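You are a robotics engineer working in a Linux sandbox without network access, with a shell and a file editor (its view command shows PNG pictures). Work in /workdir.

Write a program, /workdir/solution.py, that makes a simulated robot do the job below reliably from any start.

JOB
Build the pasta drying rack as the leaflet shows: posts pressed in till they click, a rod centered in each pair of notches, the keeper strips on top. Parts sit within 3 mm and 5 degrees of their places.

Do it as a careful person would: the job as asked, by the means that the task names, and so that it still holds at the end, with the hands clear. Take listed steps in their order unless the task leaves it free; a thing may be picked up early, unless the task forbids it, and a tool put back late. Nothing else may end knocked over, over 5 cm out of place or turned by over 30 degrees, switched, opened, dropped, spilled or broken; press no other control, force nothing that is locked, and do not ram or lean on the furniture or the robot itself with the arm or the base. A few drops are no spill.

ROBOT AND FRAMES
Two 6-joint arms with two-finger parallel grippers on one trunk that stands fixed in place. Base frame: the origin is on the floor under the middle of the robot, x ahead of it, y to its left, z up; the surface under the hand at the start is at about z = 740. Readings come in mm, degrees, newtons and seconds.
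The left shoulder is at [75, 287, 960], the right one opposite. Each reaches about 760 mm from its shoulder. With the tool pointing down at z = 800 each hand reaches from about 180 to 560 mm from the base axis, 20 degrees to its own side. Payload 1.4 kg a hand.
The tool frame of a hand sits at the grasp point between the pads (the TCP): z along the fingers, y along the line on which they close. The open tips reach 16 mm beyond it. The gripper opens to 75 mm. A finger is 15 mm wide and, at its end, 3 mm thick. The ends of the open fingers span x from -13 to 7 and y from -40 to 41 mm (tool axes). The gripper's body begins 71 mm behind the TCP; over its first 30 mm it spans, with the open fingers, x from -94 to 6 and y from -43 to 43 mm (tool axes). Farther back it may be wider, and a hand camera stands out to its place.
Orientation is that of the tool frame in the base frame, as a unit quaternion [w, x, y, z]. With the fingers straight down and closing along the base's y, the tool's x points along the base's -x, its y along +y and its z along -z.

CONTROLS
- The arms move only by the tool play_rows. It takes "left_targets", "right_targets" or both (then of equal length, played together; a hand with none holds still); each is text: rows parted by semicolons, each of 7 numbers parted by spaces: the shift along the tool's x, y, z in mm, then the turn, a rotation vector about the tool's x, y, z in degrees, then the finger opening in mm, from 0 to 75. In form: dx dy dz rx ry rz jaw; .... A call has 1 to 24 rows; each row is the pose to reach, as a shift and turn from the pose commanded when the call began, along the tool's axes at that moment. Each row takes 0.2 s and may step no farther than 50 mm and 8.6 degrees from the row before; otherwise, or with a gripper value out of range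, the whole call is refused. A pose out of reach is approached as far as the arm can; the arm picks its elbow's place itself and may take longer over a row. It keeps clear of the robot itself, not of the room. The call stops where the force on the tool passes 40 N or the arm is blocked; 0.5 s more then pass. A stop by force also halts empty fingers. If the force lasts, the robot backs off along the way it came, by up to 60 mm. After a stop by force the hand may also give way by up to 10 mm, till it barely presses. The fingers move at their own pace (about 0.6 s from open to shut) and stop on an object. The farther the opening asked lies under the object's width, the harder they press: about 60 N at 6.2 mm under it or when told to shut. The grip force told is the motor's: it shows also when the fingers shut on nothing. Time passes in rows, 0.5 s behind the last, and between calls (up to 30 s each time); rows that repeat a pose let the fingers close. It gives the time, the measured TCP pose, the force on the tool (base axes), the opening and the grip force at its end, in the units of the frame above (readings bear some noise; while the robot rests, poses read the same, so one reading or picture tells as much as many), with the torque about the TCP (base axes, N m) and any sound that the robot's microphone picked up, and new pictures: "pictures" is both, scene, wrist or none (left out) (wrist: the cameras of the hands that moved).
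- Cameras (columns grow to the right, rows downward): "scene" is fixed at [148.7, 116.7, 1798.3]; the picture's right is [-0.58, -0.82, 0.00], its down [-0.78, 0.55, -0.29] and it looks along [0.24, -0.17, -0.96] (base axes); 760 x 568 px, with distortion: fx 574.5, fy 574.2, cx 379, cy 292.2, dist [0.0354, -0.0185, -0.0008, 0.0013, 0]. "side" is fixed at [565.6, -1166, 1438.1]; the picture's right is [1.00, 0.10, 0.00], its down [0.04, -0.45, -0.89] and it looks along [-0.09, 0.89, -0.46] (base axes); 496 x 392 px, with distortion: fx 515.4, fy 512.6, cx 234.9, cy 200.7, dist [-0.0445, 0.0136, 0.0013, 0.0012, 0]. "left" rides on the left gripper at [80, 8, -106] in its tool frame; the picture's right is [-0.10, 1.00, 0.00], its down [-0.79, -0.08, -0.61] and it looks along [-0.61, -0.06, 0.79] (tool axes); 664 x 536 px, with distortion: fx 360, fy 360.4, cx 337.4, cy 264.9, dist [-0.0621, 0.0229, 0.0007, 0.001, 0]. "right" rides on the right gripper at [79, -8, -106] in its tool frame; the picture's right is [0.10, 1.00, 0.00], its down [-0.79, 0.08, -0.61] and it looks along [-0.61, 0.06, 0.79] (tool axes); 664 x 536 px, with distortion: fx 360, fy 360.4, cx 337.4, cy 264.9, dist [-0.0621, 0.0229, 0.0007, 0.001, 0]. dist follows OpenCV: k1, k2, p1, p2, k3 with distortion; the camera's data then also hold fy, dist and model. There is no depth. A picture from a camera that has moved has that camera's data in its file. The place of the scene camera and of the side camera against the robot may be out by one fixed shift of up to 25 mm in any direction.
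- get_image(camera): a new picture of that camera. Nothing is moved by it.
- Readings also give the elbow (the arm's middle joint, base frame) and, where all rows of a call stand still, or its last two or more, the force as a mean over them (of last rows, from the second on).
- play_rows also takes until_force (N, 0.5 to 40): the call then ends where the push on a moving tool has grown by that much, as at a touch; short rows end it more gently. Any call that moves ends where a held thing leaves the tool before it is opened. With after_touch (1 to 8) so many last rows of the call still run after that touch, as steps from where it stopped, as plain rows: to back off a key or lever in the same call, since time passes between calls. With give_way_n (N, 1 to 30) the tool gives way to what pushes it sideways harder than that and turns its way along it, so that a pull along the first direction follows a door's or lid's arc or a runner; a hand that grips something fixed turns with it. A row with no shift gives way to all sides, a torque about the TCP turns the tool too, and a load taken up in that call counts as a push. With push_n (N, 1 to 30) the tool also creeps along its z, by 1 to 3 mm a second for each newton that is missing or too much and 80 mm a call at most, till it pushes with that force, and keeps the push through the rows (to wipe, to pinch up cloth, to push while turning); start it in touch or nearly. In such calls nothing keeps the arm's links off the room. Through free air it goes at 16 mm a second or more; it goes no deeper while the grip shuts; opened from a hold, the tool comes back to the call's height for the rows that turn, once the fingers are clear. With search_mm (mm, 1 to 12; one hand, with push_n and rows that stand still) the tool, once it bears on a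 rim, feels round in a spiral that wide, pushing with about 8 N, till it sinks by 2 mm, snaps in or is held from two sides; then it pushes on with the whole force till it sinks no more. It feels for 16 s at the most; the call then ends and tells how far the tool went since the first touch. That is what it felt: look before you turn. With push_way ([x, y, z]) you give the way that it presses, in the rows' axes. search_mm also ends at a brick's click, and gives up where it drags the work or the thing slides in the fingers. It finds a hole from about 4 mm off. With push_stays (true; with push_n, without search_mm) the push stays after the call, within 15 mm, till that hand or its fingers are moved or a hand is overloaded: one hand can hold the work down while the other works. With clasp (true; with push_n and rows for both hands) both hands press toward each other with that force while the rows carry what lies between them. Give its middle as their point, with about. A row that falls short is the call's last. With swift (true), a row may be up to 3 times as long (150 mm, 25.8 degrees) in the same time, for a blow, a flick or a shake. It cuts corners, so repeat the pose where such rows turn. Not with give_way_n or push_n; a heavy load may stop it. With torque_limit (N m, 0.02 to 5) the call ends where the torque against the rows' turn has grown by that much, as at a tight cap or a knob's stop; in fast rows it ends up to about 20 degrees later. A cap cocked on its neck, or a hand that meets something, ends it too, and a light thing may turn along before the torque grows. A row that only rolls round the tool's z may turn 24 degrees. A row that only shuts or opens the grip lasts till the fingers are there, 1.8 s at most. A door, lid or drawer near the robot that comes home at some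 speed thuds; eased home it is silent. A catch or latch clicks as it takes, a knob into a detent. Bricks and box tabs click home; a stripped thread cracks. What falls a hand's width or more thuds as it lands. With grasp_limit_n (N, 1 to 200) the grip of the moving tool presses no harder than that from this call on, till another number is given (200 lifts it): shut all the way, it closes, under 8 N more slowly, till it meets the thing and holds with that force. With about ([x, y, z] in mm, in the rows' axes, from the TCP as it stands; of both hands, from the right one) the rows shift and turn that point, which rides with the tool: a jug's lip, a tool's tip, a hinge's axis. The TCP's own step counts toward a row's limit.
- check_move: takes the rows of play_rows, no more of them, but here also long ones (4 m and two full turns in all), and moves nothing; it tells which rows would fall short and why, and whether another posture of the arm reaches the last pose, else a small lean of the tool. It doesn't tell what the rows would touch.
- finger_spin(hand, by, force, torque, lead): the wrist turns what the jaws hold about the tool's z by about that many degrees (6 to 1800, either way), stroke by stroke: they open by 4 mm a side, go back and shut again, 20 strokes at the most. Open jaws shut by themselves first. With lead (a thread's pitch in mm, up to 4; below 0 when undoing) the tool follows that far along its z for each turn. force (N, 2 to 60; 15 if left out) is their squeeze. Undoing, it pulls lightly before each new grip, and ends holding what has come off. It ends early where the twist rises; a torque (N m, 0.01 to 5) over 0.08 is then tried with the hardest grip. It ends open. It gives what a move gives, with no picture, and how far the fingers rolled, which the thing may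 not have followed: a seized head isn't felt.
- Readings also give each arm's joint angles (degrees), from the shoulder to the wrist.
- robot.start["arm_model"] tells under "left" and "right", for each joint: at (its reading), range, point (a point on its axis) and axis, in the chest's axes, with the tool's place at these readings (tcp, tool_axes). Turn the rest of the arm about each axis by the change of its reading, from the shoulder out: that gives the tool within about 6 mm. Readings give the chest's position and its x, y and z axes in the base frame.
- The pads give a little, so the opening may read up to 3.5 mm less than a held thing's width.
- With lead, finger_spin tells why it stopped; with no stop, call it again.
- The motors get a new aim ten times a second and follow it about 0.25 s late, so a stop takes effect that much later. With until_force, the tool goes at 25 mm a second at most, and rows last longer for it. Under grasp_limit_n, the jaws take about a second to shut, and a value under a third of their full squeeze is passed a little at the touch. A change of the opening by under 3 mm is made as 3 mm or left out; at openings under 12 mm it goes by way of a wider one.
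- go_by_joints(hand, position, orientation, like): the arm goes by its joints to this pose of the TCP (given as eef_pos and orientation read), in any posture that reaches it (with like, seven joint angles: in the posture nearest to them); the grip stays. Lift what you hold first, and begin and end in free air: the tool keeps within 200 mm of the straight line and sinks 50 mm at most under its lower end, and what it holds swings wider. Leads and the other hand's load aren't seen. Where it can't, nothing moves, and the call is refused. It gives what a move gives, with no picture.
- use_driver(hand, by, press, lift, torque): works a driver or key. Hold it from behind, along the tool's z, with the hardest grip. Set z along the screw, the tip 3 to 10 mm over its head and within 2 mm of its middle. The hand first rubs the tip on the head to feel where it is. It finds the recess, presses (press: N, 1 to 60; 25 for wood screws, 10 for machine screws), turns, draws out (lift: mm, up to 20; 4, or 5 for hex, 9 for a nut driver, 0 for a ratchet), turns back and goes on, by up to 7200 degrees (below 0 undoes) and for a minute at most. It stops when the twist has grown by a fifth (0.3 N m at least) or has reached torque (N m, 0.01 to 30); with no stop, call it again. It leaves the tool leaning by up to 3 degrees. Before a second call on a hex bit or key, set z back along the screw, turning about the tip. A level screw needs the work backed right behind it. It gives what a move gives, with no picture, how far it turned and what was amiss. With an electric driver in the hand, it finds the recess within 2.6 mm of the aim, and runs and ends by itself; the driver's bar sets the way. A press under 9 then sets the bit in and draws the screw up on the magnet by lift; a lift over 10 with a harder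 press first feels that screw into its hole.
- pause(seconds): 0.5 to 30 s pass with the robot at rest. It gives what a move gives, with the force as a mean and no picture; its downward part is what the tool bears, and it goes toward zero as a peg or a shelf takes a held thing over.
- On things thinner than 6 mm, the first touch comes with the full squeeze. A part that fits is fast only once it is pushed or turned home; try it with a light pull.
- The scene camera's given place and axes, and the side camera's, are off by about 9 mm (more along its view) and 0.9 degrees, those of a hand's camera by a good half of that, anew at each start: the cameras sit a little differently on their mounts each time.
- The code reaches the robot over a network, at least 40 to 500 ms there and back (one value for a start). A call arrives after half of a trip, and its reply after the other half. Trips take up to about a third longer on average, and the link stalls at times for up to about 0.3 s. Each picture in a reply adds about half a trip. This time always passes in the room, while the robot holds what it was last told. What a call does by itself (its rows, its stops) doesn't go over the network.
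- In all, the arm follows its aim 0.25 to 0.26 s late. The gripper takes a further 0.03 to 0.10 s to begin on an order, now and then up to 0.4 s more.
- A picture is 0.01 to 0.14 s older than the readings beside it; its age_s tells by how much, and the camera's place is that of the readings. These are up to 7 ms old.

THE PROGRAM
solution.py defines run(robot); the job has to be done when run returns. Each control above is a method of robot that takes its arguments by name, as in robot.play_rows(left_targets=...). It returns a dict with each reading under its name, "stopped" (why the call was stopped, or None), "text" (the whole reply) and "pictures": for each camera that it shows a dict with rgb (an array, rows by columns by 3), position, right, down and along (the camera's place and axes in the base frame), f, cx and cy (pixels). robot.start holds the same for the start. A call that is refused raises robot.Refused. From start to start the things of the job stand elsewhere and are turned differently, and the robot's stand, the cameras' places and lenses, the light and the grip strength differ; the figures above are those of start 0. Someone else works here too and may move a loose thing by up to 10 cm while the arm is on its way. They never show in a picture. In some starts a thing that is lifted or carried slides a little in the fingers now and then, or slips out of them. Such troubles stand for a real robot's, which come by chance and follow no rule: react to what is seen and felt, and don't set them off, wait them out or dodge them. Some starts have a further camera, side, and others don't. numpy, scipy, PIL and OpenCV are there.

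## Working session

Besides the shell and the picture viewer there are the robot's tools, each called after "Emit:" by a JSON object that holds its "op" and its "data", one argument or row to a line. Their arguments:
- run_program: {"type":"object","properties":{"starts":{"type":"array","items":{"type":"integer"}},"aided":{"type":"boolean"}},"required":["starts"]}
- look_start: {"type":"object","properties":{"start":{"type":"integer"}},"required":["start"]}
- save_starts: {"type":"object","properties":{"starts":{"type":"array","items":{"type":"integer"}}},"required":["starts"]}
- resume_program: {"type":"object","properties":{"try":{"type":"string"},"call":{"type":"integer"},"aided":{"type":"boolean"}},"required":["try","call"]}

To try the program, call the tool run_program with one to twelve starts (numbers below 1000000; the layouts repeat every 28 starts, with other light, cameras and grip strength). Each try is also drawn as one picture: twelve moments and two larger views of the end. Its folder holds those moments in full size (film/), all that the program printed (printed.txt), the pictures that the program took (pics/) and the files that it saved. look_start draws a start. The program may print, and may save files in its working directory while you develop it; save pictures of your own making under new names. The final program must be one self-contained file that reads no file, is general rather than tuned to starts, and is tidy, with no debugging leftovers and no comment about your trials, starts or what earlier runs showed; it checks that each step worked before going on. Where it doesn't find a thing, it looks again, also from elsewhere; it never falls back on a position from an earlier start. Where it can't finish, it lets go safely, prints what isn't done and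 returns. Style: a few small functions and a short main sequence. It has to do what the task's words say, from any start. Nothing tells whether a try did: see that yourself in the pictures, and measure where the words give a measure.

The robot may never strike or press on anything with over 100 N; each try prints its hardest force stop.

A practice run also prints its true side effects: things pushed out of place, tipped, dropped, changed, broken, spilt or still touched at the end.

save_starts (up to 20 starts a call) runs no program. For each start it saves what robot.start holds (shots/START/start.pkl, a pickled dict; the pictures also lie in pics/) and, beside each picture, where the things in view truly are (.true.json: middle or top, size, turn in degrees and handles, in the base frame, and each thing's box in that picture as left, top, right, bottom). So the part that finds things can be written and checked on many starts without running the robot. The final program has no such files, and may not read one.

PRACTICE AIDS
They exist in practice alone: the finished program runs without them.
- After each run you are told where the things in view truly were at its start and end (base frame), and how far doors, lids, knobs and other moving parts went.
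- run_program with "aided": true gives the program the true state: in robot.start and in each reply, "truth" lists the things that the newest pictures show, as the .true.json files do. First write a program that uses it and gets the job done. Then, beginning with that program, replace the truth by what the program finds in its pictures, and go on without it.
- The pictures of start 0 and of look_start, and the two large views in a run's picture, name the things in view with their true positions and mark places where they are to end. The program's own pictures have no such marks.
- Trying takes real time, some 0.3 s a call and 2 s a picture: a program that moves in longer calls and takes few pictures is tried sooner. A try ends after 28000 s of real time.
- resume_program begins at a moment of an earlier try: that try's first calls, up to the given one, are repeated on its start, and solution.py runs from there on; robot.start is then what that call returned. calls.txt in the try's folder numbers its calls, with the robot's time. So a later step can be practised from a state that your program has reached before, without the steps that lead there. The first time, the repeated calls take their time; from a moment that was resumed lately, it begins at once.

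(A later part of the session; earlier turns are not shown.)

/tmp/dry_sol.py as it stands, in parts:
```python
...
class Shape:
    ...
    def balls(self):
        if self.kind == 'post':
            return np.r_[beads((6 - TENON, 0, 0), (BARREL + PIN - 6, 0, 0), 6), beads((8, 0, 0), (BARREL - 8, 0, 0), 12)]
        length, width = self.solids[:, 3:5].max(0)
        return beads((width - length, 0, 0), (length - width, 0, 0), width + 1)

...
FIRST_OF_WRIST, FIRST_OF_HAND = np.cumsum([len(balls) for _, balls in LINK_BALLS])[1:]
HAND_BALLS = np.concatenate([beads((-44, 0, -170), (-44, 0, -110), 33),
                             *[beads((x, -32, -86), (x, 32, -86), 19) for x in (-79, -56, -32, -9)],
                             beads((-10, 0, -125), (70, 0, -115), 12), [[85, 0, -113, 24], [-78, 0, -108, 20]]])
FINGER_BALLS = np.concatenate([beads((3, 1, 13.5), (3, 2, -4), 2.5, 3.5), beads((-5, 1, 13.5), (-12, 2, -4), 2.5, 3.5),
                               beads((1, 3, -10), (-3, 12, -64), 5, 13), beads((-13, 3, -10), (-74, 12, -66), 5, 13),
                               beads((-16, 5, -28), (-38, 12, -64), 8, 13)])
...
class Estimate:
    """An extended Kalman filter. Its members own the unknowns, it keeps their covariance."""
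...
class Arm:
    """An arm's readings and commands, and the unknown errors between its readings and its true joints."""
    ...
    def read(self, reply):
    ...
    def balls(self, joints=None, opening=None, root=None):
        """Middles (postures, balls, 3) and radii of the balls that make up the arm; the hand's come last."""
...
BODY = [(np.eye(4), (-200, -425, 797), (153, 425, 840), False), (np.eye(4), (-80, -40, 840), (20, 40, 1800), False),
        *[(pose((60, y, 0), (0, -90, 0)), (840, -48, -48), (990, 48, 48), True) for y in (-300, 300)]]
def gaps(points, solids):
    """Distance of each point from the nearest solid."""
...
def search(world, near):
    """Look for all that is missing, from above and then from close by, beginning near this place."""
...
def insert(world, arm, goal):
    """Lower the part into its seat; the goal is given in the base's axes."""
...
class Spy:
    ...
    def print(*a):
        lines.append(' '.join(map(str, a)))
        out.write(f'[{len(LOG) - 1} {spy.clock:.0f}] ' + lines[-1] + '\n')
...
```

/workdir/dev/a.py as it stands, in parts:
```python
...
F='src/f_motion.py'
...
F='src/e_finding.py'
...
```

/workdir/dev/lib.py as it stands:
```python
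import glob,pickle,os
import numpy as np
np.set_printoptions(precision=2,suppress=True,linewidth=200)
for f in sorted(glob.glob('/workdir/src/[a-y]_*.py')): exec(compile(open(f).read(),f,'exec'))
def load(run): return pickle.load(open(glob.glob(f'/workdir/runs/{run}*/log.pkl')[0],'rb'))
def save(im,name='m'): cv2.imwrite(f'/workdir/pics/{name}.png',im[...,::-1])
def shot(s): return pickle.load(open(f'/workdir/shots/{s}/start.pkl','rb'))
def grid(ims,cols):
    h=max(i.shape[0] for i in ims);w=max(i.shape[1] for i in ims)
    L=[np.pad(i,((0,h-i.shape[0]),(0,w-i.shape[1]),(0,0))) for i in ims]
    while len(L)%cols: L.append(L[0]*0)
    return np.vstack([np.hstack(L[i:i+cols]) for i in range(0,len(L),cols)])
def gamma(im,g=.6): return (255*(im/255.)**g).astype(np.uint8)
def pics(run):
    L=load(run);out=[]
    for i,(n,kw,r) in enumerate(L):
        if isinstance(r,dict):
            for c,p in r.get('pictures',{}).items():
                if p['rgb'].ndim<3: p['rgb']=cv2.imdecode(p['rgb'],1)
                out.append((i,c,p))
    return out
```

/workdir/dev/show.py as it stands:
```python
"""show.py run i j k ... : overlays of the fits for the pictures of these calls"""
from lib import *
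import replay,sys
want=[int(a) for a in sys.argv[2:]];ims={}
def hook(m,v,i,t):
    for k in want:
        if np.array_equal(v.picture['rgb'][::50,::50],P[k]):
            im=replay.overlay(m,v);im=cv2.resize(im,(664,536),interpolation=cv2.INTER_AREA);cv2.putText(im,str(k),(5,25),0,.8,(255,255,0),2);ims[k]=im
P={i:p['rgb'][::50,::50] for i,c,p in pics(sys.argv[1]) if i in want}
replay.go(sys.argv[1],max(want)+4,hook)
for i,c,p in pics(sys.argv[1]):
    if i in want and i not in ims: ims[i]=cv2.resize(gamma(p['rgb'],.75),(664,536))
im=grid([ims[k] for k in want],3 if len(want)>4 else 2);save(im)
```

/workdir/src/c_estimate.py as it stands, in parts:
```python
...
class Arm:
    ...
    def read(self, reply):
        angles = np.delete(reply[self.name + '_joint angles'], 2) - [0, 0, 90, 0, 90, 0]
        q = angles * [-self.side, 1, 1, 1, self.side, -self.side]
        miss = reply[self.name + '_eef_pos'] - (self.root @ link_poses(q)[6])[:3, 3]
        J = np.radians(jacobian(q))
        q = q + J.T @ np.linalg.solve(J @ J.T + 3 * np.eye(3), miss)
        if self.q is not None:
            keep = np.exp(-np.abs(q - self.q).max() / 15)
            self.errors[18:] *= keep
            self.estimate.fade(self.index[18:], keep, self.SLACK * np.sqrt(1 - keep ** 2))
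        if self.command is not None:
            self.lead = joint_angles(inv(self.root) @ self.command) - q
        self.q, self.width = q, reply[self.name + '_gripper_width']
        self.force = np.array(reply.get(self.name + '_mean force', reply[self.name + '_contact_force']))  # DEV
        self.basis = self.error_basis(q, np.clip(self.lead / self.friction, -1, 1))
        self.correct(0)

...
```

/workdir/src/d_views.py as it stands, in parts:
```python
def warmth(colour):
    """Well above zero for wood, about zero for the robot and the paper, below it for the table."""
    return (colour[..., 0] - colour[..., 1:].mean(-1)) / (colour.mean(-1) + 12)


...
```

```bash
cd /workdir/dev; export OMP_NUM_THREADS=1 OPENBLAS_NUM_THREADS=1; cat > /tmp/m3.py <<'E'
import sys,json,os;sys.path.insert(0,'/workdir/dev')
from lib import *
for n in (29,31,32,33,34,37,28,7,8):
    for c in('scene','left','right'):
        R=[];F=[]
        for f in sorted(glob.glob(f'/workdir/runs/014_start{n}/pics/*_{c}.png'))[::4]:
            im=cv2.imread(f)[::2,::2,::-1].astype(np.float32)
            t=im[(warmth(im)<-.22)&(im[...,1]>.8*im[...,2])]
            if len(t)>2000: t=np.median(t,0);R.append(t[[0,2]]/t[1])
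            g=np.median(im[225:250,140:200].reshape(-1,3),0);F.append(g[[0,2]]/g[1])
        R=np.array(R);F=np.array(F);print(n,c,len(R),'R/G',np.percentile(R[:,0],(5,50,95)),'B/G',np.percentile(R[:,1],(5,50,95)),'hand',np.median(F,0) if c!='scene' else '')
E
python /tmp/m3.py; cat /tmp/dryA.txt | tail -1; cat /tmp/dryB.txt
```

```text
29 scene 55 R/G [0.53 0.53 0.54] B/G [1.03 1.05 1.06] hand 
29 left 24 R/G [0.51 0.54 0.66] B/G [1.06 1.11 1.14] hand [0.83 1.09]
29 right 13 R/G [0.52 0.55 0.58] B/G [1.   1.04 1.08] hand [0.89 0.97]
31 scene 27 R/G [0.59 0.59 0.6 ] B/G [0.98 0.99 0.99] hand 
31 left 25 R/G [0.59 0.6  0.63] B/G [0.97 0.99 1.04] hand [1.   0.93]
31 right 19 R/G [0.58 0.6  0.62] B/G [0.95 0.99 1.01] hand [0.96 0.94]
32 scene 29 R/G [0.61 0.62 0.62] B/G [1.   1.01 1.02] hand 
32 left 27 R/G [0.61 0.63 0.65] B/G [1.01 1.02 1.04] hand [1.03 0.96]
32 right 20 R/G [0.56 0.6  0.65] B/G [1.04 1.06 1.07] hand [0.96 1.02]
33 scene 27 R/G [0.65 0.66 0.66] B/G [0.93 0.94 0.96] hand 
33 left 25 R/G [0.64 0.66 0.68] B/G [0.92 0.94 0.96] hand [1.05 0.91]
33 right 17 R/G [0.66 0.69 0.71] B/G [0.91 0.93 0.96] hand [1.09 0.88]
34 scene 31 R/G [0.62 0.62 0.63] B/G [0.94 0.95 0.97] hand 
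34 left 28 R/G [0.58 0.61 0.65] B/G [0.93 0.95 0.99] hand [1.01 0.89]
34 right 19 R/G [0.59 0.62 0.64] B/G [0.94 0.97 1.  ] hand [0.96 0.92]
37 scene 29 R/G [0.57 0.58 0.59] B/G [0.92 0.93 0.93] hand 
37 left 26 R/G [0.57 0.6  0.63] B/G [0.91 0.93 0.95] hand [0.98 0.89]
37 right 22 R/G [0.6  0.63 0.66] B/G [0.91 0.94 0.96] hand [1.   0.89]
28 scene 28 R/G [0.62 0.63 0.64] B/G [0.93 0.94 0.95] hand 
28 left 26 R/G [0.59 0.61 0.65] B/G [0.98 1.   1.02] hand [1.   0.96]
28 right 18 R/G [0.6  0.62 0.64] B/G [0.93 0.96 0.97] hand [1.   0.91]
7 scene 31 R/G [0.58 0.59 0.6 ] B/G [0.97 0.98 0.99] hand 
7 left 28 R/G [0.58 0.6  0.64] B/G [0.97 1.   1.04] hand [0.96 0.92]
7 right 24 R/G [0.59 0.6  0.63] B/G [0.98 1.01 1.04] hand [0.95 0.95]
8 scene 29 R/G [0.59 0.6  0.61] B/G [0.95 0.96 0.97] hand 
8 left 27 R/G [0.57 0.59 0.64] B/G [0.96 0.99 1.01] hand [1.   0.92]
8 right 20 R/G [0.64 0.65 0.66] B/G [0.91 0.93 0.95] hand [1.04 0.89]
14 The rack is built. cpu 34 sim 1021 l2.7 r1.1 l4.0 r1.4 l5.2 r3.0 l1.1 l1.1 l1.1 l1.1 l1.1 l1.2 l1.3 l1.3 l1.5 l5.8 l4.0 | 2 aside []
15 The rack is built. cpu 30 sim 959 r2.4 r1.0 r2.6 r1.0 l3.7 l2.0 l1.7 l1.4 l1.4 l1.3 l1.3 l1.4 l1.4 l1.4 l1.5 r3.9 r1.9 | 2 aside []
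```

```bash
cd /workdir/dev; export OMP_NUM_THREADS=1 OPENBLAS_NUM_THREADS=1; timeout 500 python dry.py 18 -v 2>&1 | cut -c1-250| tail -30; cat /tmp/dryB.txt | cut -c1-400
```

```text
fill post [160.  62.] right 4.3 [175.   0.   0.] [-0.42  0.   -0.91] t 62.199999999999996
fill post [-160.   62.] right 1.3 [175.   0.   0.] [-0.82  0.   -0.57] t 100.2
press right 21.2 24.391031033759646 [-0.91  0.   -0.42]
press left 22.8 21.36651709451823 [-0.71 -0.66  0.24]
berth [616.  -8.] [395.  -8.] 89.000000112068 89.000000112068 20.485256878695928 52.33833345573985 [ 293. -583.  983.  608.]
aside rail left 0.5 [464.2  276.61 775.  ] 2.0
aside rail left 0.4 [484.67 343.56 775.  ] 1.9
aside strip left 1.5 [525.47 491.39 746.  ] 1.8
pull [(np.float64(4.8), array([70.,  0.,  0.]), array([-0.5 , -0.81,  0.3 ])), (np.float64(5.1), array([50.,  0.,  0.]), array([-0.57, -0.77, -0.28]))]
pulled [ 0.  0.  0. -0.  0. -0.]
fill post [160. -62.] right 2.4 [175.   0.   0.] [-0.64  0.   -0.77] t 364.3999999999998
fill post [-160.  -62.] right 1.1 [175.   0.   0.] [-0.87  0.   -0.5 ] t 400.39999999999975
press right 15.2 30.370306796186654 [-0.94  0.   -0.34]
press left 15.8 29.525973249351942 [-0.94 -0.32 -0.12]
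fill rail [  0. -62.] left 6.6 [56.77  0.    8.77] [-0.71  0.   -0.71] t 493.7999999999995
fill rail [ 0. 62.] left 2.0 [-8.28  0.    9.2 ] [-0.64  0.   -0.77] t 530.1999999999995
fill rod [-128.    0.] left 2.0 [-14.96   0.     6.34] [ 0.42  0.   -0.91] t 569.3999999999994
fill rod [-96.   0.] left 1.8 [-2.39  0.    6.58] [ 0.34  0.   -0.94] t 610.1999999999994
fill rod [-64.   0.] left 1.5 [-2.96  0.    6.34] [ 0.42  0.   -0.91] t 652.9999999999993
fill rod [-32.   0.] left 1.4 [-2.96  0.    6.34] [ 0.42  0.   -0.91] t 690.5999999999992
fill rod [0. 0.] left 1.3 [-2.39  0.    6.58] [ 0.34  0.   -0.94] t 727.3999999999991
fill rod [32.  0.] left 1.3 [-2.39  0.    6.58] [ 0.34  0.   -0.94] t 761.599999999999
fill rod [64.  0.] left 1.3 [-2.96  0.    6.34] [ 0.42  0.   -0.91] t 796.599999999999
fill rod [96.  0.] left 1.3 [-2.96  0.    6.34] [ 0.42  0.   -0.91] t 835.1999999999989
fill rod [128.   0.] left 1.6 [-2.96  0.    6.34] [ 0.42  0.   -0.91] t 870.1999999999988
fill strip [  0. -62.] right 6.1 [63.77  0.   13.77] [-0.71  0.   -0.71] t 907.7999999999987
fill strip [ 0. 62.] left 1.8 [11.91  0.   14.2 ] [-0.64  0.   -0.77] t 953.5999999999987
The rack is built.
18 The rack is built. cpu 25 sim 1004 r4.3 r1.3 r2.4 r1.1 l6.6 l2.0 l2.0 l1.8 l1.5 l1.4 l1.3 l1.3 l1.3 l1.3 l1.6 r6.1 l1.8 | 3 aside []
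15 The rack is built. cpu 30 sim 959 r2.4 r1.0 r2.6 r1.0 l3.7 l2.0 l1.7 l1.4 l1.4 l1.3 l1.3 l1.4 l1.4 l1.4 l1.5 r3.9 r1.9 | 2 aside []
16 The rack is built. cpu 28 sim 989 l2.5 r1.0 l2.6 r1.1 l5.6 r2.7 l1.4 l1.4 l1.4 l1.5 l1.5 l1.6 l1.7 l1.9 l2.1 l6.6 l4.3 | 2 aside []
17 Not done: 1 rails to place, 9 rods to place, 2 strips to place cpu 25 sim 406 r1.7 r1.2 r2.6 r1.4 r4.7 | 0 aside ['fill: no way to bring a rail to its place', 'fill: no way to bring a rail to its place', 'fill: no way to bring a rail to its place']
```

View /workdir/shots/18/pics/000_scene.png

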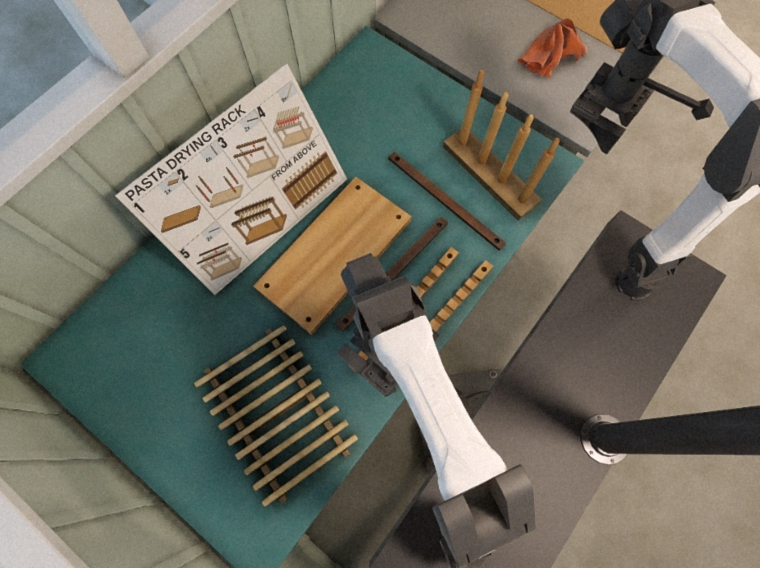

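```bash
cd /workdir/dev; export OMP_NUM_THREADS=1 OPENBLAS_NUM_THREADS=1; for n in 28 33; do grep -B7 -A3 "bring_base_near:" ../runs/014_start$n/dev.txt | cut -c1-220; done;  grep -B8 -A6 "fill:" ../runs/014_start34/dev.txt | cut -c1-220; python - <<'E'
from lib import *
for n,i in((28,149),(33,205)):
    L=load('014_start%d'%n)
    for k in range(i-2,i+1):
        a,kw,r=L[k];print(k,a,{x:(y.count(';')+1 if isinstance(y,str) else y) for x,y in kw.items()},[l for l in r['text'].split('\n') if 'reach' in l or 'joint' in l])
E
```

```text
[134 249] press right 12.1 38.425314564734116 [-0.94  0.   -0.34]
[135 250]   press 6.333333333333333 [1.8 0.3 7.9] 1 [-0.28  0.41 -0.43]
[136 251]   press 12.666666666666666 [ 3.9  2.4 11.1] 2 [-1.06 -0.63 -1.84]
[142 256]   confirm post ('left', 'right', 'scene') [[122, 119], [144, 131], [17, 16]] [386. 371.]
[142 256]   pressed [  0.34   0.02   0.12 -60.    -0.01  -0.12]
[146 269] berth [439.69  -9.43] [350.     0.57] 84.65104547720298 89.6510451963408 2.9423885279143067 17.26303679135992 [ 191. -586.  884.  608.]
[146 269] aside rail left 0.3 [424.97 300.34 775.04] 1.8
[149 278] bring_base_near: a move ended early: out of reach
[149 278]   sits post 0.17 0.53 True
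[149 278]   sits post 0.11 0.37 True
[152 284] berth [439.72  -9.41] [350.     0.59] 84.64893174859428 89.64893146732194 2.942899568418572 17.270302440981038 [ 191. -586.  884.  608.]
[193 414]   pulling [array([6.26, 0.91, 0.44]), array([ 2.36, -0.4 ,  0.35])]
[194 416]   pulling [array([5.33, 1.52, 0.35]), array([-0.1 , -0.55,  0.7 ])]
[195 417]   pulling [array([3.33, 0.93, 0.47]), array([0.88, 0.  , 1.08])]
[196 419]   pulling [array([0.9 , 0.4 , 0.42]), array([ 0.23, -0.24,  0.63])]
[197 420]   pulling [array([1.82, 0.33, 0.47]), array([-0.27, -0.05,  0.64])]
[198 422]   pulling [array([-0.13,  0.1 ,  0.39]), array([ 0.29, -0.64,  0.53])]
[199 423]   pulling [array([0.17, 0.04, 0.4 ]), array([ 0.14, -0.02, -0.06])]
[205 433] bring_base_near: a move ended early: out of reach
[205 433]   sits post 0.15 0.35 True
[205 433]   sits post 0.14 0.28 True
[210 453] berth [350.72   5.33] [350.72   5.33] 90.36405274720421 90.36405274720421 0.8032800473281886 0.8032800473281886 [ 194. -586.  890.  605.]
[675 1118]   in hand [ 8.18 -0.02  4.03] [ 0.43  0.   -0.91] 10.7
[680 1123]   confirm rod ('right', 'left', 'scene') [[71, 66], [108, 84], [24, 23]] [2424. 2149.]
[680 1123]   sits rod 0.67 0.12 True
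[680 1123] fill rod [128.   0.] left 1.7 [-2.96  0.    6.34] [ 0.42  0.   -0.91] t 1122.8
[680 1123]   watch right 0 3.8
[684 1132]   confirm rod ('left', 'scene') [[96, 94], [10, 10]] [724. 661.]
[688 1140]   grasp miss [ 1.22  5.01  2.33 -1.05 -0.07  0.67]
[688 1140]   shut [ 1.22  5.01  2.33 -1.05 -0.07  0.67] 22.7
[690 1143] fill: missed a rod
[690 1143]   sits post 0.23 0.2 True
[690 1143]   sits post 0.18 0.23 True
[690 1143]   sits post 0.11 0.42 True
[690 1143]   sits post 0.22 0.19 True
[690 1143]   sits rail 0.57 0.12 True
[690 1143]   sits rail 0.57 0.05 True
--
[744 1227]   down 11 [1.09 9.09] [6.5 4.2 1.4]
[745 1229]   down -1.5 [1.27 0.92] [-2.5  0.5 -1.8]
[748 1229]   confirm strip ('left', 'right', 'scene') [[175, 113], [37, 9], [41, 29]] [1953. 1685.]
[748 1229]   in hand [-63.7    0.07  14.28] [ 0.71  0.   -0.7 ] 20.8
[753 1234]   confirm strip ('left', 'right', 'scene') [[187, 123], [80, 11], [49, 37]] [2239. 1984.]
[753 1234]   confirm strip ('left', 'right', 'scene') [[162, 101], [80, 10], [49, 37]] [2241. 1986.]
[753 1234]   confirm strip ('left', 'right', 'scene') [[118, 77], [58, 6], [25, 22]] [2540. 1991.]
[753 1234]   sits strip 2.9 -11.39 True
[753 1234] fill: a strip does not sit right
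[758 1247]    fit strip 53 0.76
[758 1247]   sits post 0.26 0.2 True
[758 1247]   sits post 0.19 0.19 True
[758 1247]   sits post 0.14 0.41 True
[758 1247]   sits post 0.14 0.2 True
[758 1247]   sits rail 0.6 0.1 True
147 play_rows {'right_targets': 3} ['left_joint angles: [-39.6, -35.1, 0.0, 104.4, 60.7, 92.7, -3.3]', 'right_joint angles: [-40.2, -35.1, 0.0, 104.8, 60.2, 88.4, 2.5]', "right joints allow a turn about the tool's z of: [120.0, -130.0]"]
148 play_rows {'left_targets': 24} ['left_joint angles: [62.4, 25.1, 0.0, 113.0, 37.4, 89.3, -29.7]', "left hand out of reach, approached as far as the arm can: row 24 (row 24: the arm would meet the robot's body; short by 7.0 mm and 1.0 degrees)", 'right_joint angles: [-40.2, -35.1, 0.0, 104.7, 60.2, 88.4, 2.5]', "left joints allow a turn about the tool's z of: [10.0, -150.0]"]
149 go_by_joints {'hand': 1, 'position': [226.20443383980614, 24.50849741545153, 814.0023285182307], 'orientation': [0.03608374794687525, 0.7196279154450782, 0.6932126437271297, -0.017025187902672965]} ['left_joint angles: [62.3, 25.0, 0.0, 113.0, 37.4, 89.3, -29.7]', 'right_joint angles: [-40.2, -35.1, 0.0, 104.7, 60.2, 88.4, 2.5]']
203 play_rows {'right_targets': 1} ['left_joint angles: [-18.5, 31.6, 0.0, 120.8, 63.6, 42.6, 44.3]', 'right_joint angles: [64.6, 36.4, 0.0, 117.1, 59.3, 138.0, -55.1]', "right joints allow a turn about the tool's z of: [150.0, -60.0]"]
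204 play_rows {'right_targets': 9} ['left_joint angles: [-18.5, 31.5, 0.0, 120.8, 63.6, 42.6, 44.3]', 'right_joint angles: [69.3, 36.3, 0.0, 110.7, 70.3, 135.6, -48.7]', "right hand out of reach, approached as far as the arm can: row 4 (row 4: the arm would meet the robot's body; short by 3.0 mm and 0.0 degrees)", "right joints allow a turn about the tool's z of: [170.0, 0.0]"]
205 go_by_joints {'hand': 1, 'position': [275.9488501756231, -129.49616410836808, 885.0692694596846], 'orientation': [0.22447754684829518, 0.8126235541740912, -0.3433358535259872, 0.4139725617067166]} ['left_joint angles: [-18.5, 31.5, 0.0, 120.8, 63.6, 42.6, 44.3]', 'right_joint angles: [69.2, 36.3, 0.0, 110.7, 70.2, 135.6, -48.8]']
```

```bash
cd /workdir/dev; export OMP_NUM_THREADS=1 OPENBLAS_NUM_THREADS=1; python - <<'E'
from lib import *
import re
for run in sorted(glob.glob('/workdir/runs/*/log.pkl')):
    L=pickle.load(open(run,'rb'))
    if 'left_joint angles' not in L[0][2]: continue
    for i,(n,kw,r) in enumerate(L):
        if isinstance(r,dict) and n=='play_rows' and 'out of reach' in r['text']:
            for l in r['text'].split('\n'):
                if 'out of reach' in l:
                    h=l.split()[0];a=Arm(Estimate(),h,L[0][2]);a.read(r)
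                    mid,rad=a.balls(a.q,a.width,a.root);mid=mid[0]
                    G=[gaps(mid,[b])-rad for b in BODY]
                    own=cdist(mid[FIRST_OF_HAND:],mid[:FIRST_OF_WRIST])-rad[FIRST_OF_HAND:,None]-rad[:FIRST_OF_WRIST]
                    print(run.split('/')[3],i,h,l[l.index(':')+1:][:110],a.q.round(),r[h+'_eef_pos'],a.width,[(round(g.min()),int(g.argmin())) for g in G],round(own.min()))
    del L
print(FIRST_OF_WRIST,FIRST_OF_HAND,len(HAND_BALLS),len(FINGER_BALLS));print(HAND_BALLS)
E
grep -l check_move *.py
```

```text
e1.py
e4.pyTraceback (most recent call last):
  File "<stdin>", line 5, in <module>
KeyError: 2
```

```bash
cd /workdir/dev; export OMP_NUM_THREADS=1 OPENBLAS_NUM_THREADS=1; python - <<'E'
from lib import *
import re
for run in sorted(glob.glob('/workdir/runs/01*/log.pkl')):
    L=pickle.load(open(run,'rb'))
    for i,(n,kw,r) in enumerate(L):
        if isinstance(r,dict) and n=='play_rows' and 'out of reach' in r['text']:
            for l in r['text'].split('\n'):
                if 'out of reach' in l:
                    h=l.split()[0];a=Arm(Estimate(),h,L[0][2]);a.read(r)
                    mid,rad=a.balls(a.q,a.width,a.root);mid=mid[0]
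                    G=[gaps(mid,[b])-rad for b in BODY]
                    own=cdist(mid[FIRST_OF_HAND:],mid[:FIRST_OF_WRIST])-rad[FIRST_OF_HAND:,None]-rad[:FIRST_OF_WRIST]
                    print(run.split('/')[3],i,h,l[l.index(':')+1:][:110],a.q.round(),r[h+'_eef_pos'],a.width,[(round(g.min()),int(g.argmin())) for g in G],round(own.min()))
    del L
print(FIRST_OF_WRIST,FIRST_OF_HAND,len(HAND_BALLS),len(FINGER_BALLS));print(HAND_BALLS)
E
cat e4.py; cat /tmp/dryB.txt | cut -c1-300 | tail -9
```

```text
014_start28 148 left  row 24 (row 24: the arm would meet the robot's body; short by 7.0 mm and 1.0 degrees) [-62.  25.  23.  37.  -1.  30.] [226.2, 24.5, 814.0] 35.6 [(39, 109), (115, 5), (217, 17), (47, 0)] -1
014_start33 204 right  row 4 (row 4: the arm would meet the robot's body; short by 3.0 mm and 0.0 degrees) [ 69.  36.  21.  70. -46. -49.] [275.9, -129.5, 885.1] 39.8 [(18, 21), (87, 4), (44, 0), (203, 13)] 0
11 14 33 36
[[ -44.      0.   -170.     33.  ]
 [ -44.      0.   -140.     33.  ]
 [ -44.      0.   -110.     33.  ]
 [ -79.    -32.    -86.     19.  ]
 [ -79.    -16.    -86.     19.  ]
 [ -79.      0.    -86.     19.  ]
 [ -79.     16.    -86.     19.  ]
 [ -79.     32.    -86.     19.  ]
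 [ -56.    -32.    -86.     19.  ]
 [ -56.    -16.    -86.     19.  ]
 [ -56.      0.    -86.     19.  ]
 [ -56.     16.    -86.     19.  ]
 [ -56.     32.    -86.     19.  ]
 [ -32.    -32.    -86.     19.  ]
 [ -32.    -16.    -86.     19.  ]
 [ -32.      0.    -86.     19.  ]
 [ -32.     16.    -86.     19.  ]
 [ -32.     32.    -86.     19.  ]
 [  -9.    -32.    -86.     19.  ]
 [  -9.    -16.    -86.     19.  ]
 [  -9.      0.    -86.     19.  ]
 [  -9.     16.    -86.     19.  ]
 [  -9.     32.    -86.     19.  ]
 [ -10.      0.   -125.     12.  ]
 [   1.43    0.   -123.57   12.  ]
 [  12.86    0.   -122.14   12.  ]
 [  24.29    0.   -120.71   12.  ]
 [  35.71    0.   -119.29   12.  ]
 [  47.14    0.   -117.86   12.  ]
 [  58.57    0.   -116.43   12.  ]
 [  70.      0.   -115.     12.  ]
 [  85.      0.   -113.     24.  ]
 [ -78.      0.   -108.     20.  ]]


def run(robot):
    w = World(robot); from_truth(w, robot.start['truth'])
    L, R = w.arms['left'], w.arms['right']
    for a in (L, R): w.anchor(a)
    for a in (L, R):
        w.glide(a, shifted(0, 0, max(0, 1040 - a.pose()[2, 3])) @ a.pose() @ turned(0, -8, 0), 150)
        w.travel(a, a.posture(aim((330, 450 * a.side, 1070), 20 * a.side, 35)))
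    show(w, 'scene'); show(w, 'side')
    out = []
    a = R
    for P in (aim((380, -50, 900), 40, 15), aim((420, -300, 1060), 0, 35), ):
        w.travel(a, a.posture(P)); q0 = joint_angles(inv(a.root) @ a.command)
        for k in range(130):
            while True:
                G = aim((RANDOM.uniform(50, 350), RANDOM.uniform(-600, 300), RANDOM.uniform(750, 1100)), RANDOM.uniform(-60, 90), RANDOM.uniform(-30, 70), RANDOM.uniform(-120, 120), RANDOM.uniform(-80, 80))
                q = joint_angles(inv(a.root) @ G)
                if leeway(q) > 2 and w.clearance(a, q, skip=w.parts + ['table'])[0] < 30: break
            Q = np.linspace(q0, q, 25)[1:]
            rows = ';'.join(' '.join(f'{v:.3f}' for v in (*offset(a.command, T), 75)) for T in a.root @ link_poses(Q)[6])
            try: out.append((Q, L.q, robot.check_move(right_targets=rows)['text']))
            except robot.Refused as e: print(e)
    pickle.dump(out, open('keep.pkl', 'wb'))
    print(out[0][2]); print(out[1][2])
15 The rack is built. cpu 30 sim 959 r2.4 r1.0 r2.6 r1.0 l3.7 l2.0 l1.7 l1.4 l1.4 l1.3 l1.3 l1.4 l1.4 l1.4 l1.5 r3.9 r1.9 | 2 aside []
16 The rack is built. cpu 28 sim 989 l2.5 r1.0 l2.6 r1.1 l5.6 r2.7 l1.4 l1.4 l1.4 l1.5 l1.5 l1.6 l1.7 l1.9 l2.1 l6.6 l4.3 | 2 aside []
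17 Not done: 1 rails to place, 9 rods to place, 2 strips to place cpu 25 sim 406 r1.7 r1.2 r2.6 r1.4 r4.7 | 0 aside ['fill: no way to bring a rail to its place', 'fill: no way to bring a rail to its place', 'fill: no way to bring a rail to its place']
18 The rack is built. cpu 25 sim 1004 r4.3 r1.3 r2.4 r1.1 l6.6 l2.0 l2.0 l1.8 l1.5 l1.4 l1.3 l1.3 l1.3 l1.3 l1.6 r6.1 l1.8 | 3 aside []
19 The rack is built. cpu 21 sim 954 r2.3 r1.0 r1.7 r1.6 l4.4 l1.7 l2.2 l1.8 l1.7 l1.5 l1.4 l1.4 l1.4 l1.4 l1.7 r3.1 r1.8 | 2 aside []
20 The rack is built. cpu 22 sim 945 r2.5 r1.0 r2.7 r1.2 l3.3 l1.8 l1.5 l1.3 l1.2 l1.2 l1.2 l1.2 l1.2 l1.3 l1.6 r3.1 r1.7 | 2 aside []
```

```bash
cd /workdir/dev; export OMP_NUM_THREADS=1 OPENBLAS_NUM_THREADS=1; grep -A45 "753 1234.*fill:" ../runs/014_start34/dev.txt | grep -v "sits" | cut -c1-200; timeout 570 python show.py 014_start34 746 747 751 752
```

```text
[753 1234] fill: a strip does not sit right
[758 1247]    fit strip 53 0.76
[758 1247] fill strip [  0. -62.] left 4.5 [-13.09   0.    14.2 ] [-0.64  0.   -0.77] t 1246.8
[758 1247]   watch right 148 8.9
[763 1259]   confirm strip ('left', 'scene') [[59, 11], [25, 14]] [1350. 1162.]
[763 1259]   confirm strip ('left', 'scene') [[57, 43], [28, 17]] [1233. 1149.]
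[766 1265]   grasp miss [-0.23  0.35 -0.42  0.19 -0.35  0.04]
[767 1266]   shut [-0.94  1.11 -0.15 -0.01 -0.41  0.08] 21.2
[770 1268]   confirm strip ('left', 'scene') [[55, 3], [45, 25]] [1044.  835.]
[770 1268]   confirm strip ('left', 'scene') [[37, 29], [44, 25]] [907. 837.]
[770 1268]   in hand [-10.99   0.11  10.37] [-0.69 -0.01 -0.72] 21.2
[774 1272]   confirm strip ('right', 'left', 'scene') [[131, 89], [38, 36], [44, 26]] [1806. 1634.]
[774 1272]   in hand [-10.44   0.08  10.19] [-0.69 -0.01 -0.72] 21.2
[777 1277]   over [ 0.29 24.04] [-0.03  0.1   0.1 ]
[778 1279]   down 11 [ 0.16 12.06] [ 4.6 -0.5  2. ]
[779 1281]   down -1.5 [1.1  0.43] [ 5.1 -0.4  2. ]
[782 1281]   confirm strip ('right', 'left', 'scene') [[119, 84], [38, 17], [40, 22]] [1485. 1346.]
[782 1281]   in hand [-10.97   0.07  10.12] [-0.69 -0.01 -0.72] 21.2
[787 1286]   confirm strip ('right', 'left', 'scene') [[159, 102], [76, 70], [29, 19]] [1849. 1725.]
[787 1286] fill strip [ 0. 62.] right 2.1 [-10.15   0.    14.5 ] [ 0.57  0.   -0.82] t 1286.0
[787 1286]   watch left None inf
[793 1302]   confirm strip ('right', 'scene') [[102, 100], [61, 56]] [929. 841.]
[796 1308]   grasp miss [-0.35  0.41 -0.52  0.07  0.02  0.1 ]
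[797 1309]   shut [-0.53 -0.78  0.2   0.06  0.07 -0.11] 21.0
[800 1311]   confirm strip ('right', 'scene') [[57, 35], [51, 40]] [931. 846.]
[800 1311]   in hand [-10.08   0.07  14.93] [ 0.57  0.   -0.82] 21.0
[805 1321]   confirm strip ('left', 'right', 'scene') [[0, 0], [57, 29], [58, 53]] [1331. 1189.]
[805 1321]   in hand [-10.7    0.07  14.91] [ 0.57  0.   -0.82] 21.0
[808 1326]   over [ 0.85 23.18] [0.16 0.28 0.08]
[809 1328]   down 11 [ 0.59 10.6 ] [3.3 4.6 1.5]
```

View /workdir/pics/m.png

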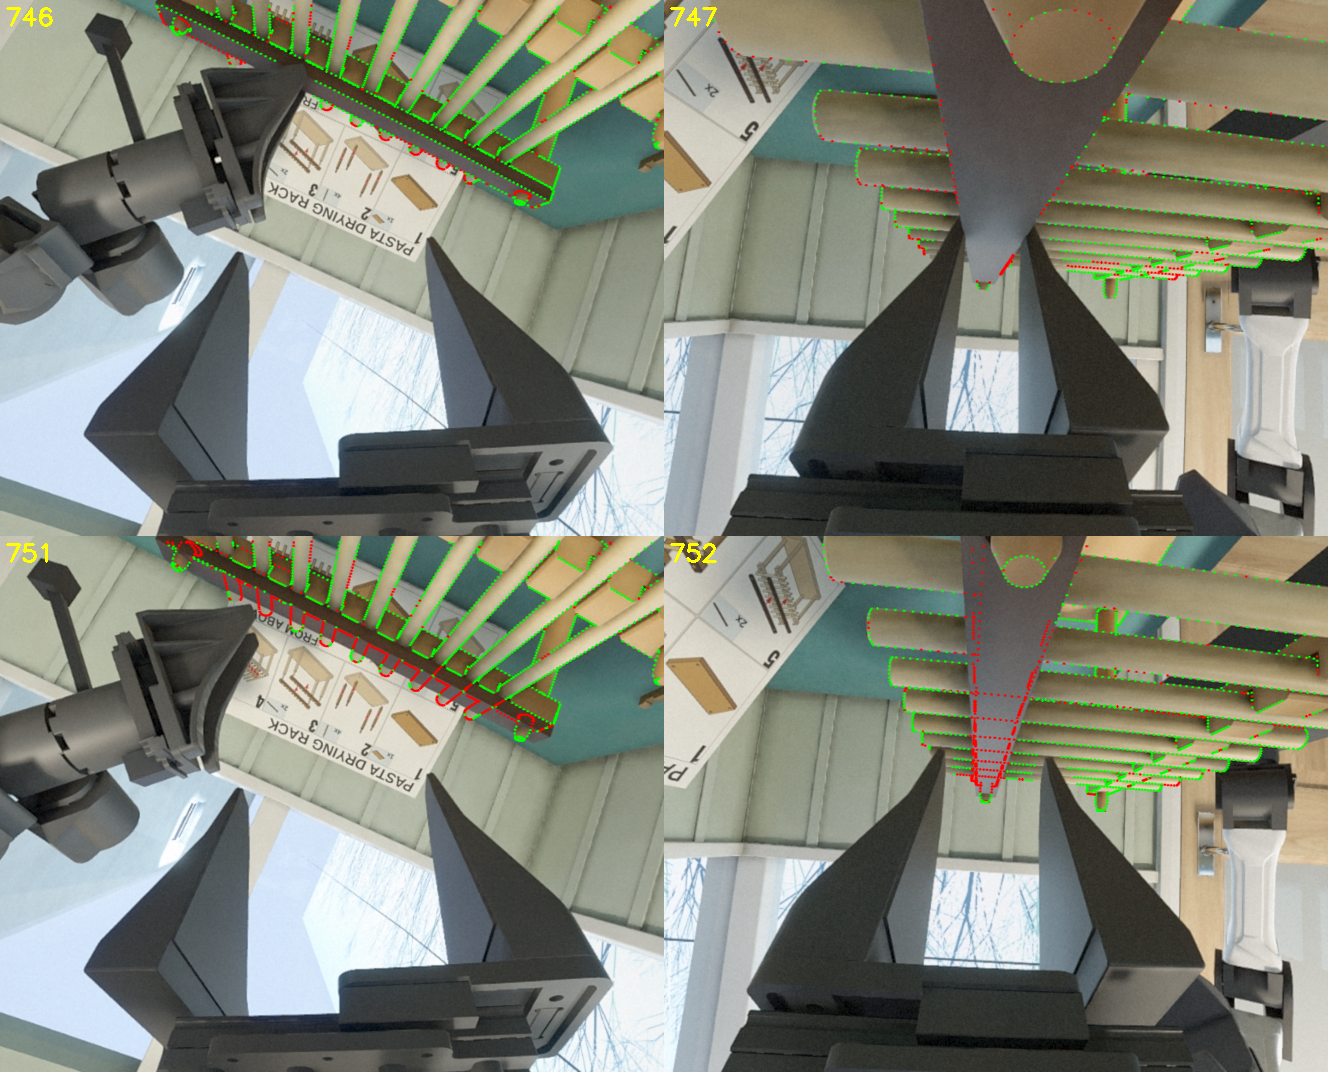

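```bash
cd /workdir/dev; export OMP_NUM_THREADS=1 OPENBLAS_NUM_THREADS=1; python - <<'E'
import re,glob,numpy as np
for f in sorted(glob.glob('/workdir/runs/014*/dev.txt')):
    hold=None;out=[]
    for l in open(f):
        m=re.search(r'\] fill (\w+) \[.*?\] \w+ [\d.]+ \[(.*?)\] \[(.*?)\]',l)
        if m: kind=m[1];hold=np.array(m[2].split(),float);z=np.array(m[3].split(),float)
        if '] aside' in l: hold=None
        m=re.search(r'in hand \[(.*?)\] \[(.*?)\] (.*)',l)
        if m:
            h=np.array(m[1].split(),float);zz=np.array(m[2].split(),float)
            if hold is not None and (np.linalg.norm(h-hold)>3.5 or np.linalg.norm(zz-z)>.05): out.append((l.split()[0],kind,(h-hold).round(1).tolist(),round(np.degrees(np.linalg.norm(zz-z)),1),m[3]))
            hold,z=h,zz
    print(f.split('/')[3],out)
E
cat /tmp/dryB.txt | cut -c1-300 | tail -6; cat ../runs/014_start8/printed.txt; ls ../runs/014_start8
```

```text
014_start28 [('[40', 'post', [3.8, -0.2, 0.5], np.float64(0.6), '20.5'), ('[45', 'post', [-5.1, 0.0, -0.6], np.float64(0.8), '20.5'), ('[88', 'post', [0.1, -0.0, 0.3], np.float64(3.3), '20.5')]
014_start29 [('[335', 'rail', [-2.7, -0.2, 5.6], np.float64(0.6), '21.4'), ('[339', 'rail', [-1.0, -0.4, -4.4], np.float64(0.8), '21.4')]
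014_start30 []
014_start31 [('[260', 'post', [0.0, -0.1, -1.4], np.float64(2.9), '20.8')]
014_start32 [('[95', 'post', [4.9, -0.0, 0.2], np.float64(2.9), '20.6'), ('[103', 'post', [3.6, -0.0, 0.7], np.float64(3.3), '20.4'), ('[114', 'post', [5.0, 0.0, 0.6], np.float64(4.1), '20.4')]
014_start33 []
014_start34 [('[80', 'post', [-3.9, 0.0, 0.2], np.float64(0.0), '21.0'), ('[770', 'strip', [2.1, 0.1, -3.8], np.float64(4.1), '21.2')]
014_start37 [('[326', 'post', [5.6, -0.1, -0.5], np.float64(0.0), '21.1'), ('[330', 'post', [-5.1, -0.0, 0.9], np.float64(0.0), '21.1')]
014_start7 [('[139', 'post', [3.5, 0.1, -2.4], np.float64(0.8), '20.5'), ('[379', 'post', [3.7, -0.0, 0.1], np.float64(0.6), '20.7'), ('[388', 'post', [-3.9, 0.0, -0.1], np.float64(0.6), '20.7')]
014_start8 []
20 The rack is built. cpu 22 sim 945 r2.5 r1.0 r2.7 r1.2 l3.3 l1.8 l1.5 l1.3 l1.2 l1.2 l1.2 l1.2 l1.2 l1.3 l1.6 r3.1 r1.7 | 2 aside []
21 The rack is built. cpu 33 sim 956 r2.4 r1.0 r1.8 r1.2 l3.8 l1.7 l1.9 l1.7 l1.5 l1.3 l1.3 l1.3 l1.3 l1.3 l1.6 r3.0 r1.7 | 2 aside []
22 The rack is built. cpu 35 sim 1012 l4.8 r1.1 r4.8 r2.3 l4.9 l2.9 l1.1 l1.1 l1.1 l1.1 l1.1 l1.2 l1.2 l1.2 l1.4 r4.8 r2.0 | 2 aside []
24 The rack is built. cpu 36 sim 1038 l3.0 r1.1 r6.0 r1.1 l6.1 l4.9 l1.1 l1.0 l1.1 l1.2 l1.2 l1.3 l1.3 l1.4 l1.6 l6.8 r3.0 | 2 aside []
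25 The rack is built. cpu 32 sim 976 l3.6 r1.1 r5.5 r2.2 l4.9 l3.1 l1.1 l1.0 l1.0 l1.0 l1.0 l1.1 l1.2 l1.4 l1.7 l5.4 r2.8 | 2 aside []
26 The rack is built. cpu 35 sim 971 r2.9 r1.0 l2.9 r1.1 l3.5 l2.0 l1.2 l1.1 l1.1 l1.1 l1.1 l1.1 l1.1 l1.1 l1.2 r3.6 r1.5 | 2 aside []
The rack is built. | troubles 0 real 2211 cpu 142
calls.txt
dev.txt
film
film.png
log.pkl
pics
printed.txt
solution.py
```

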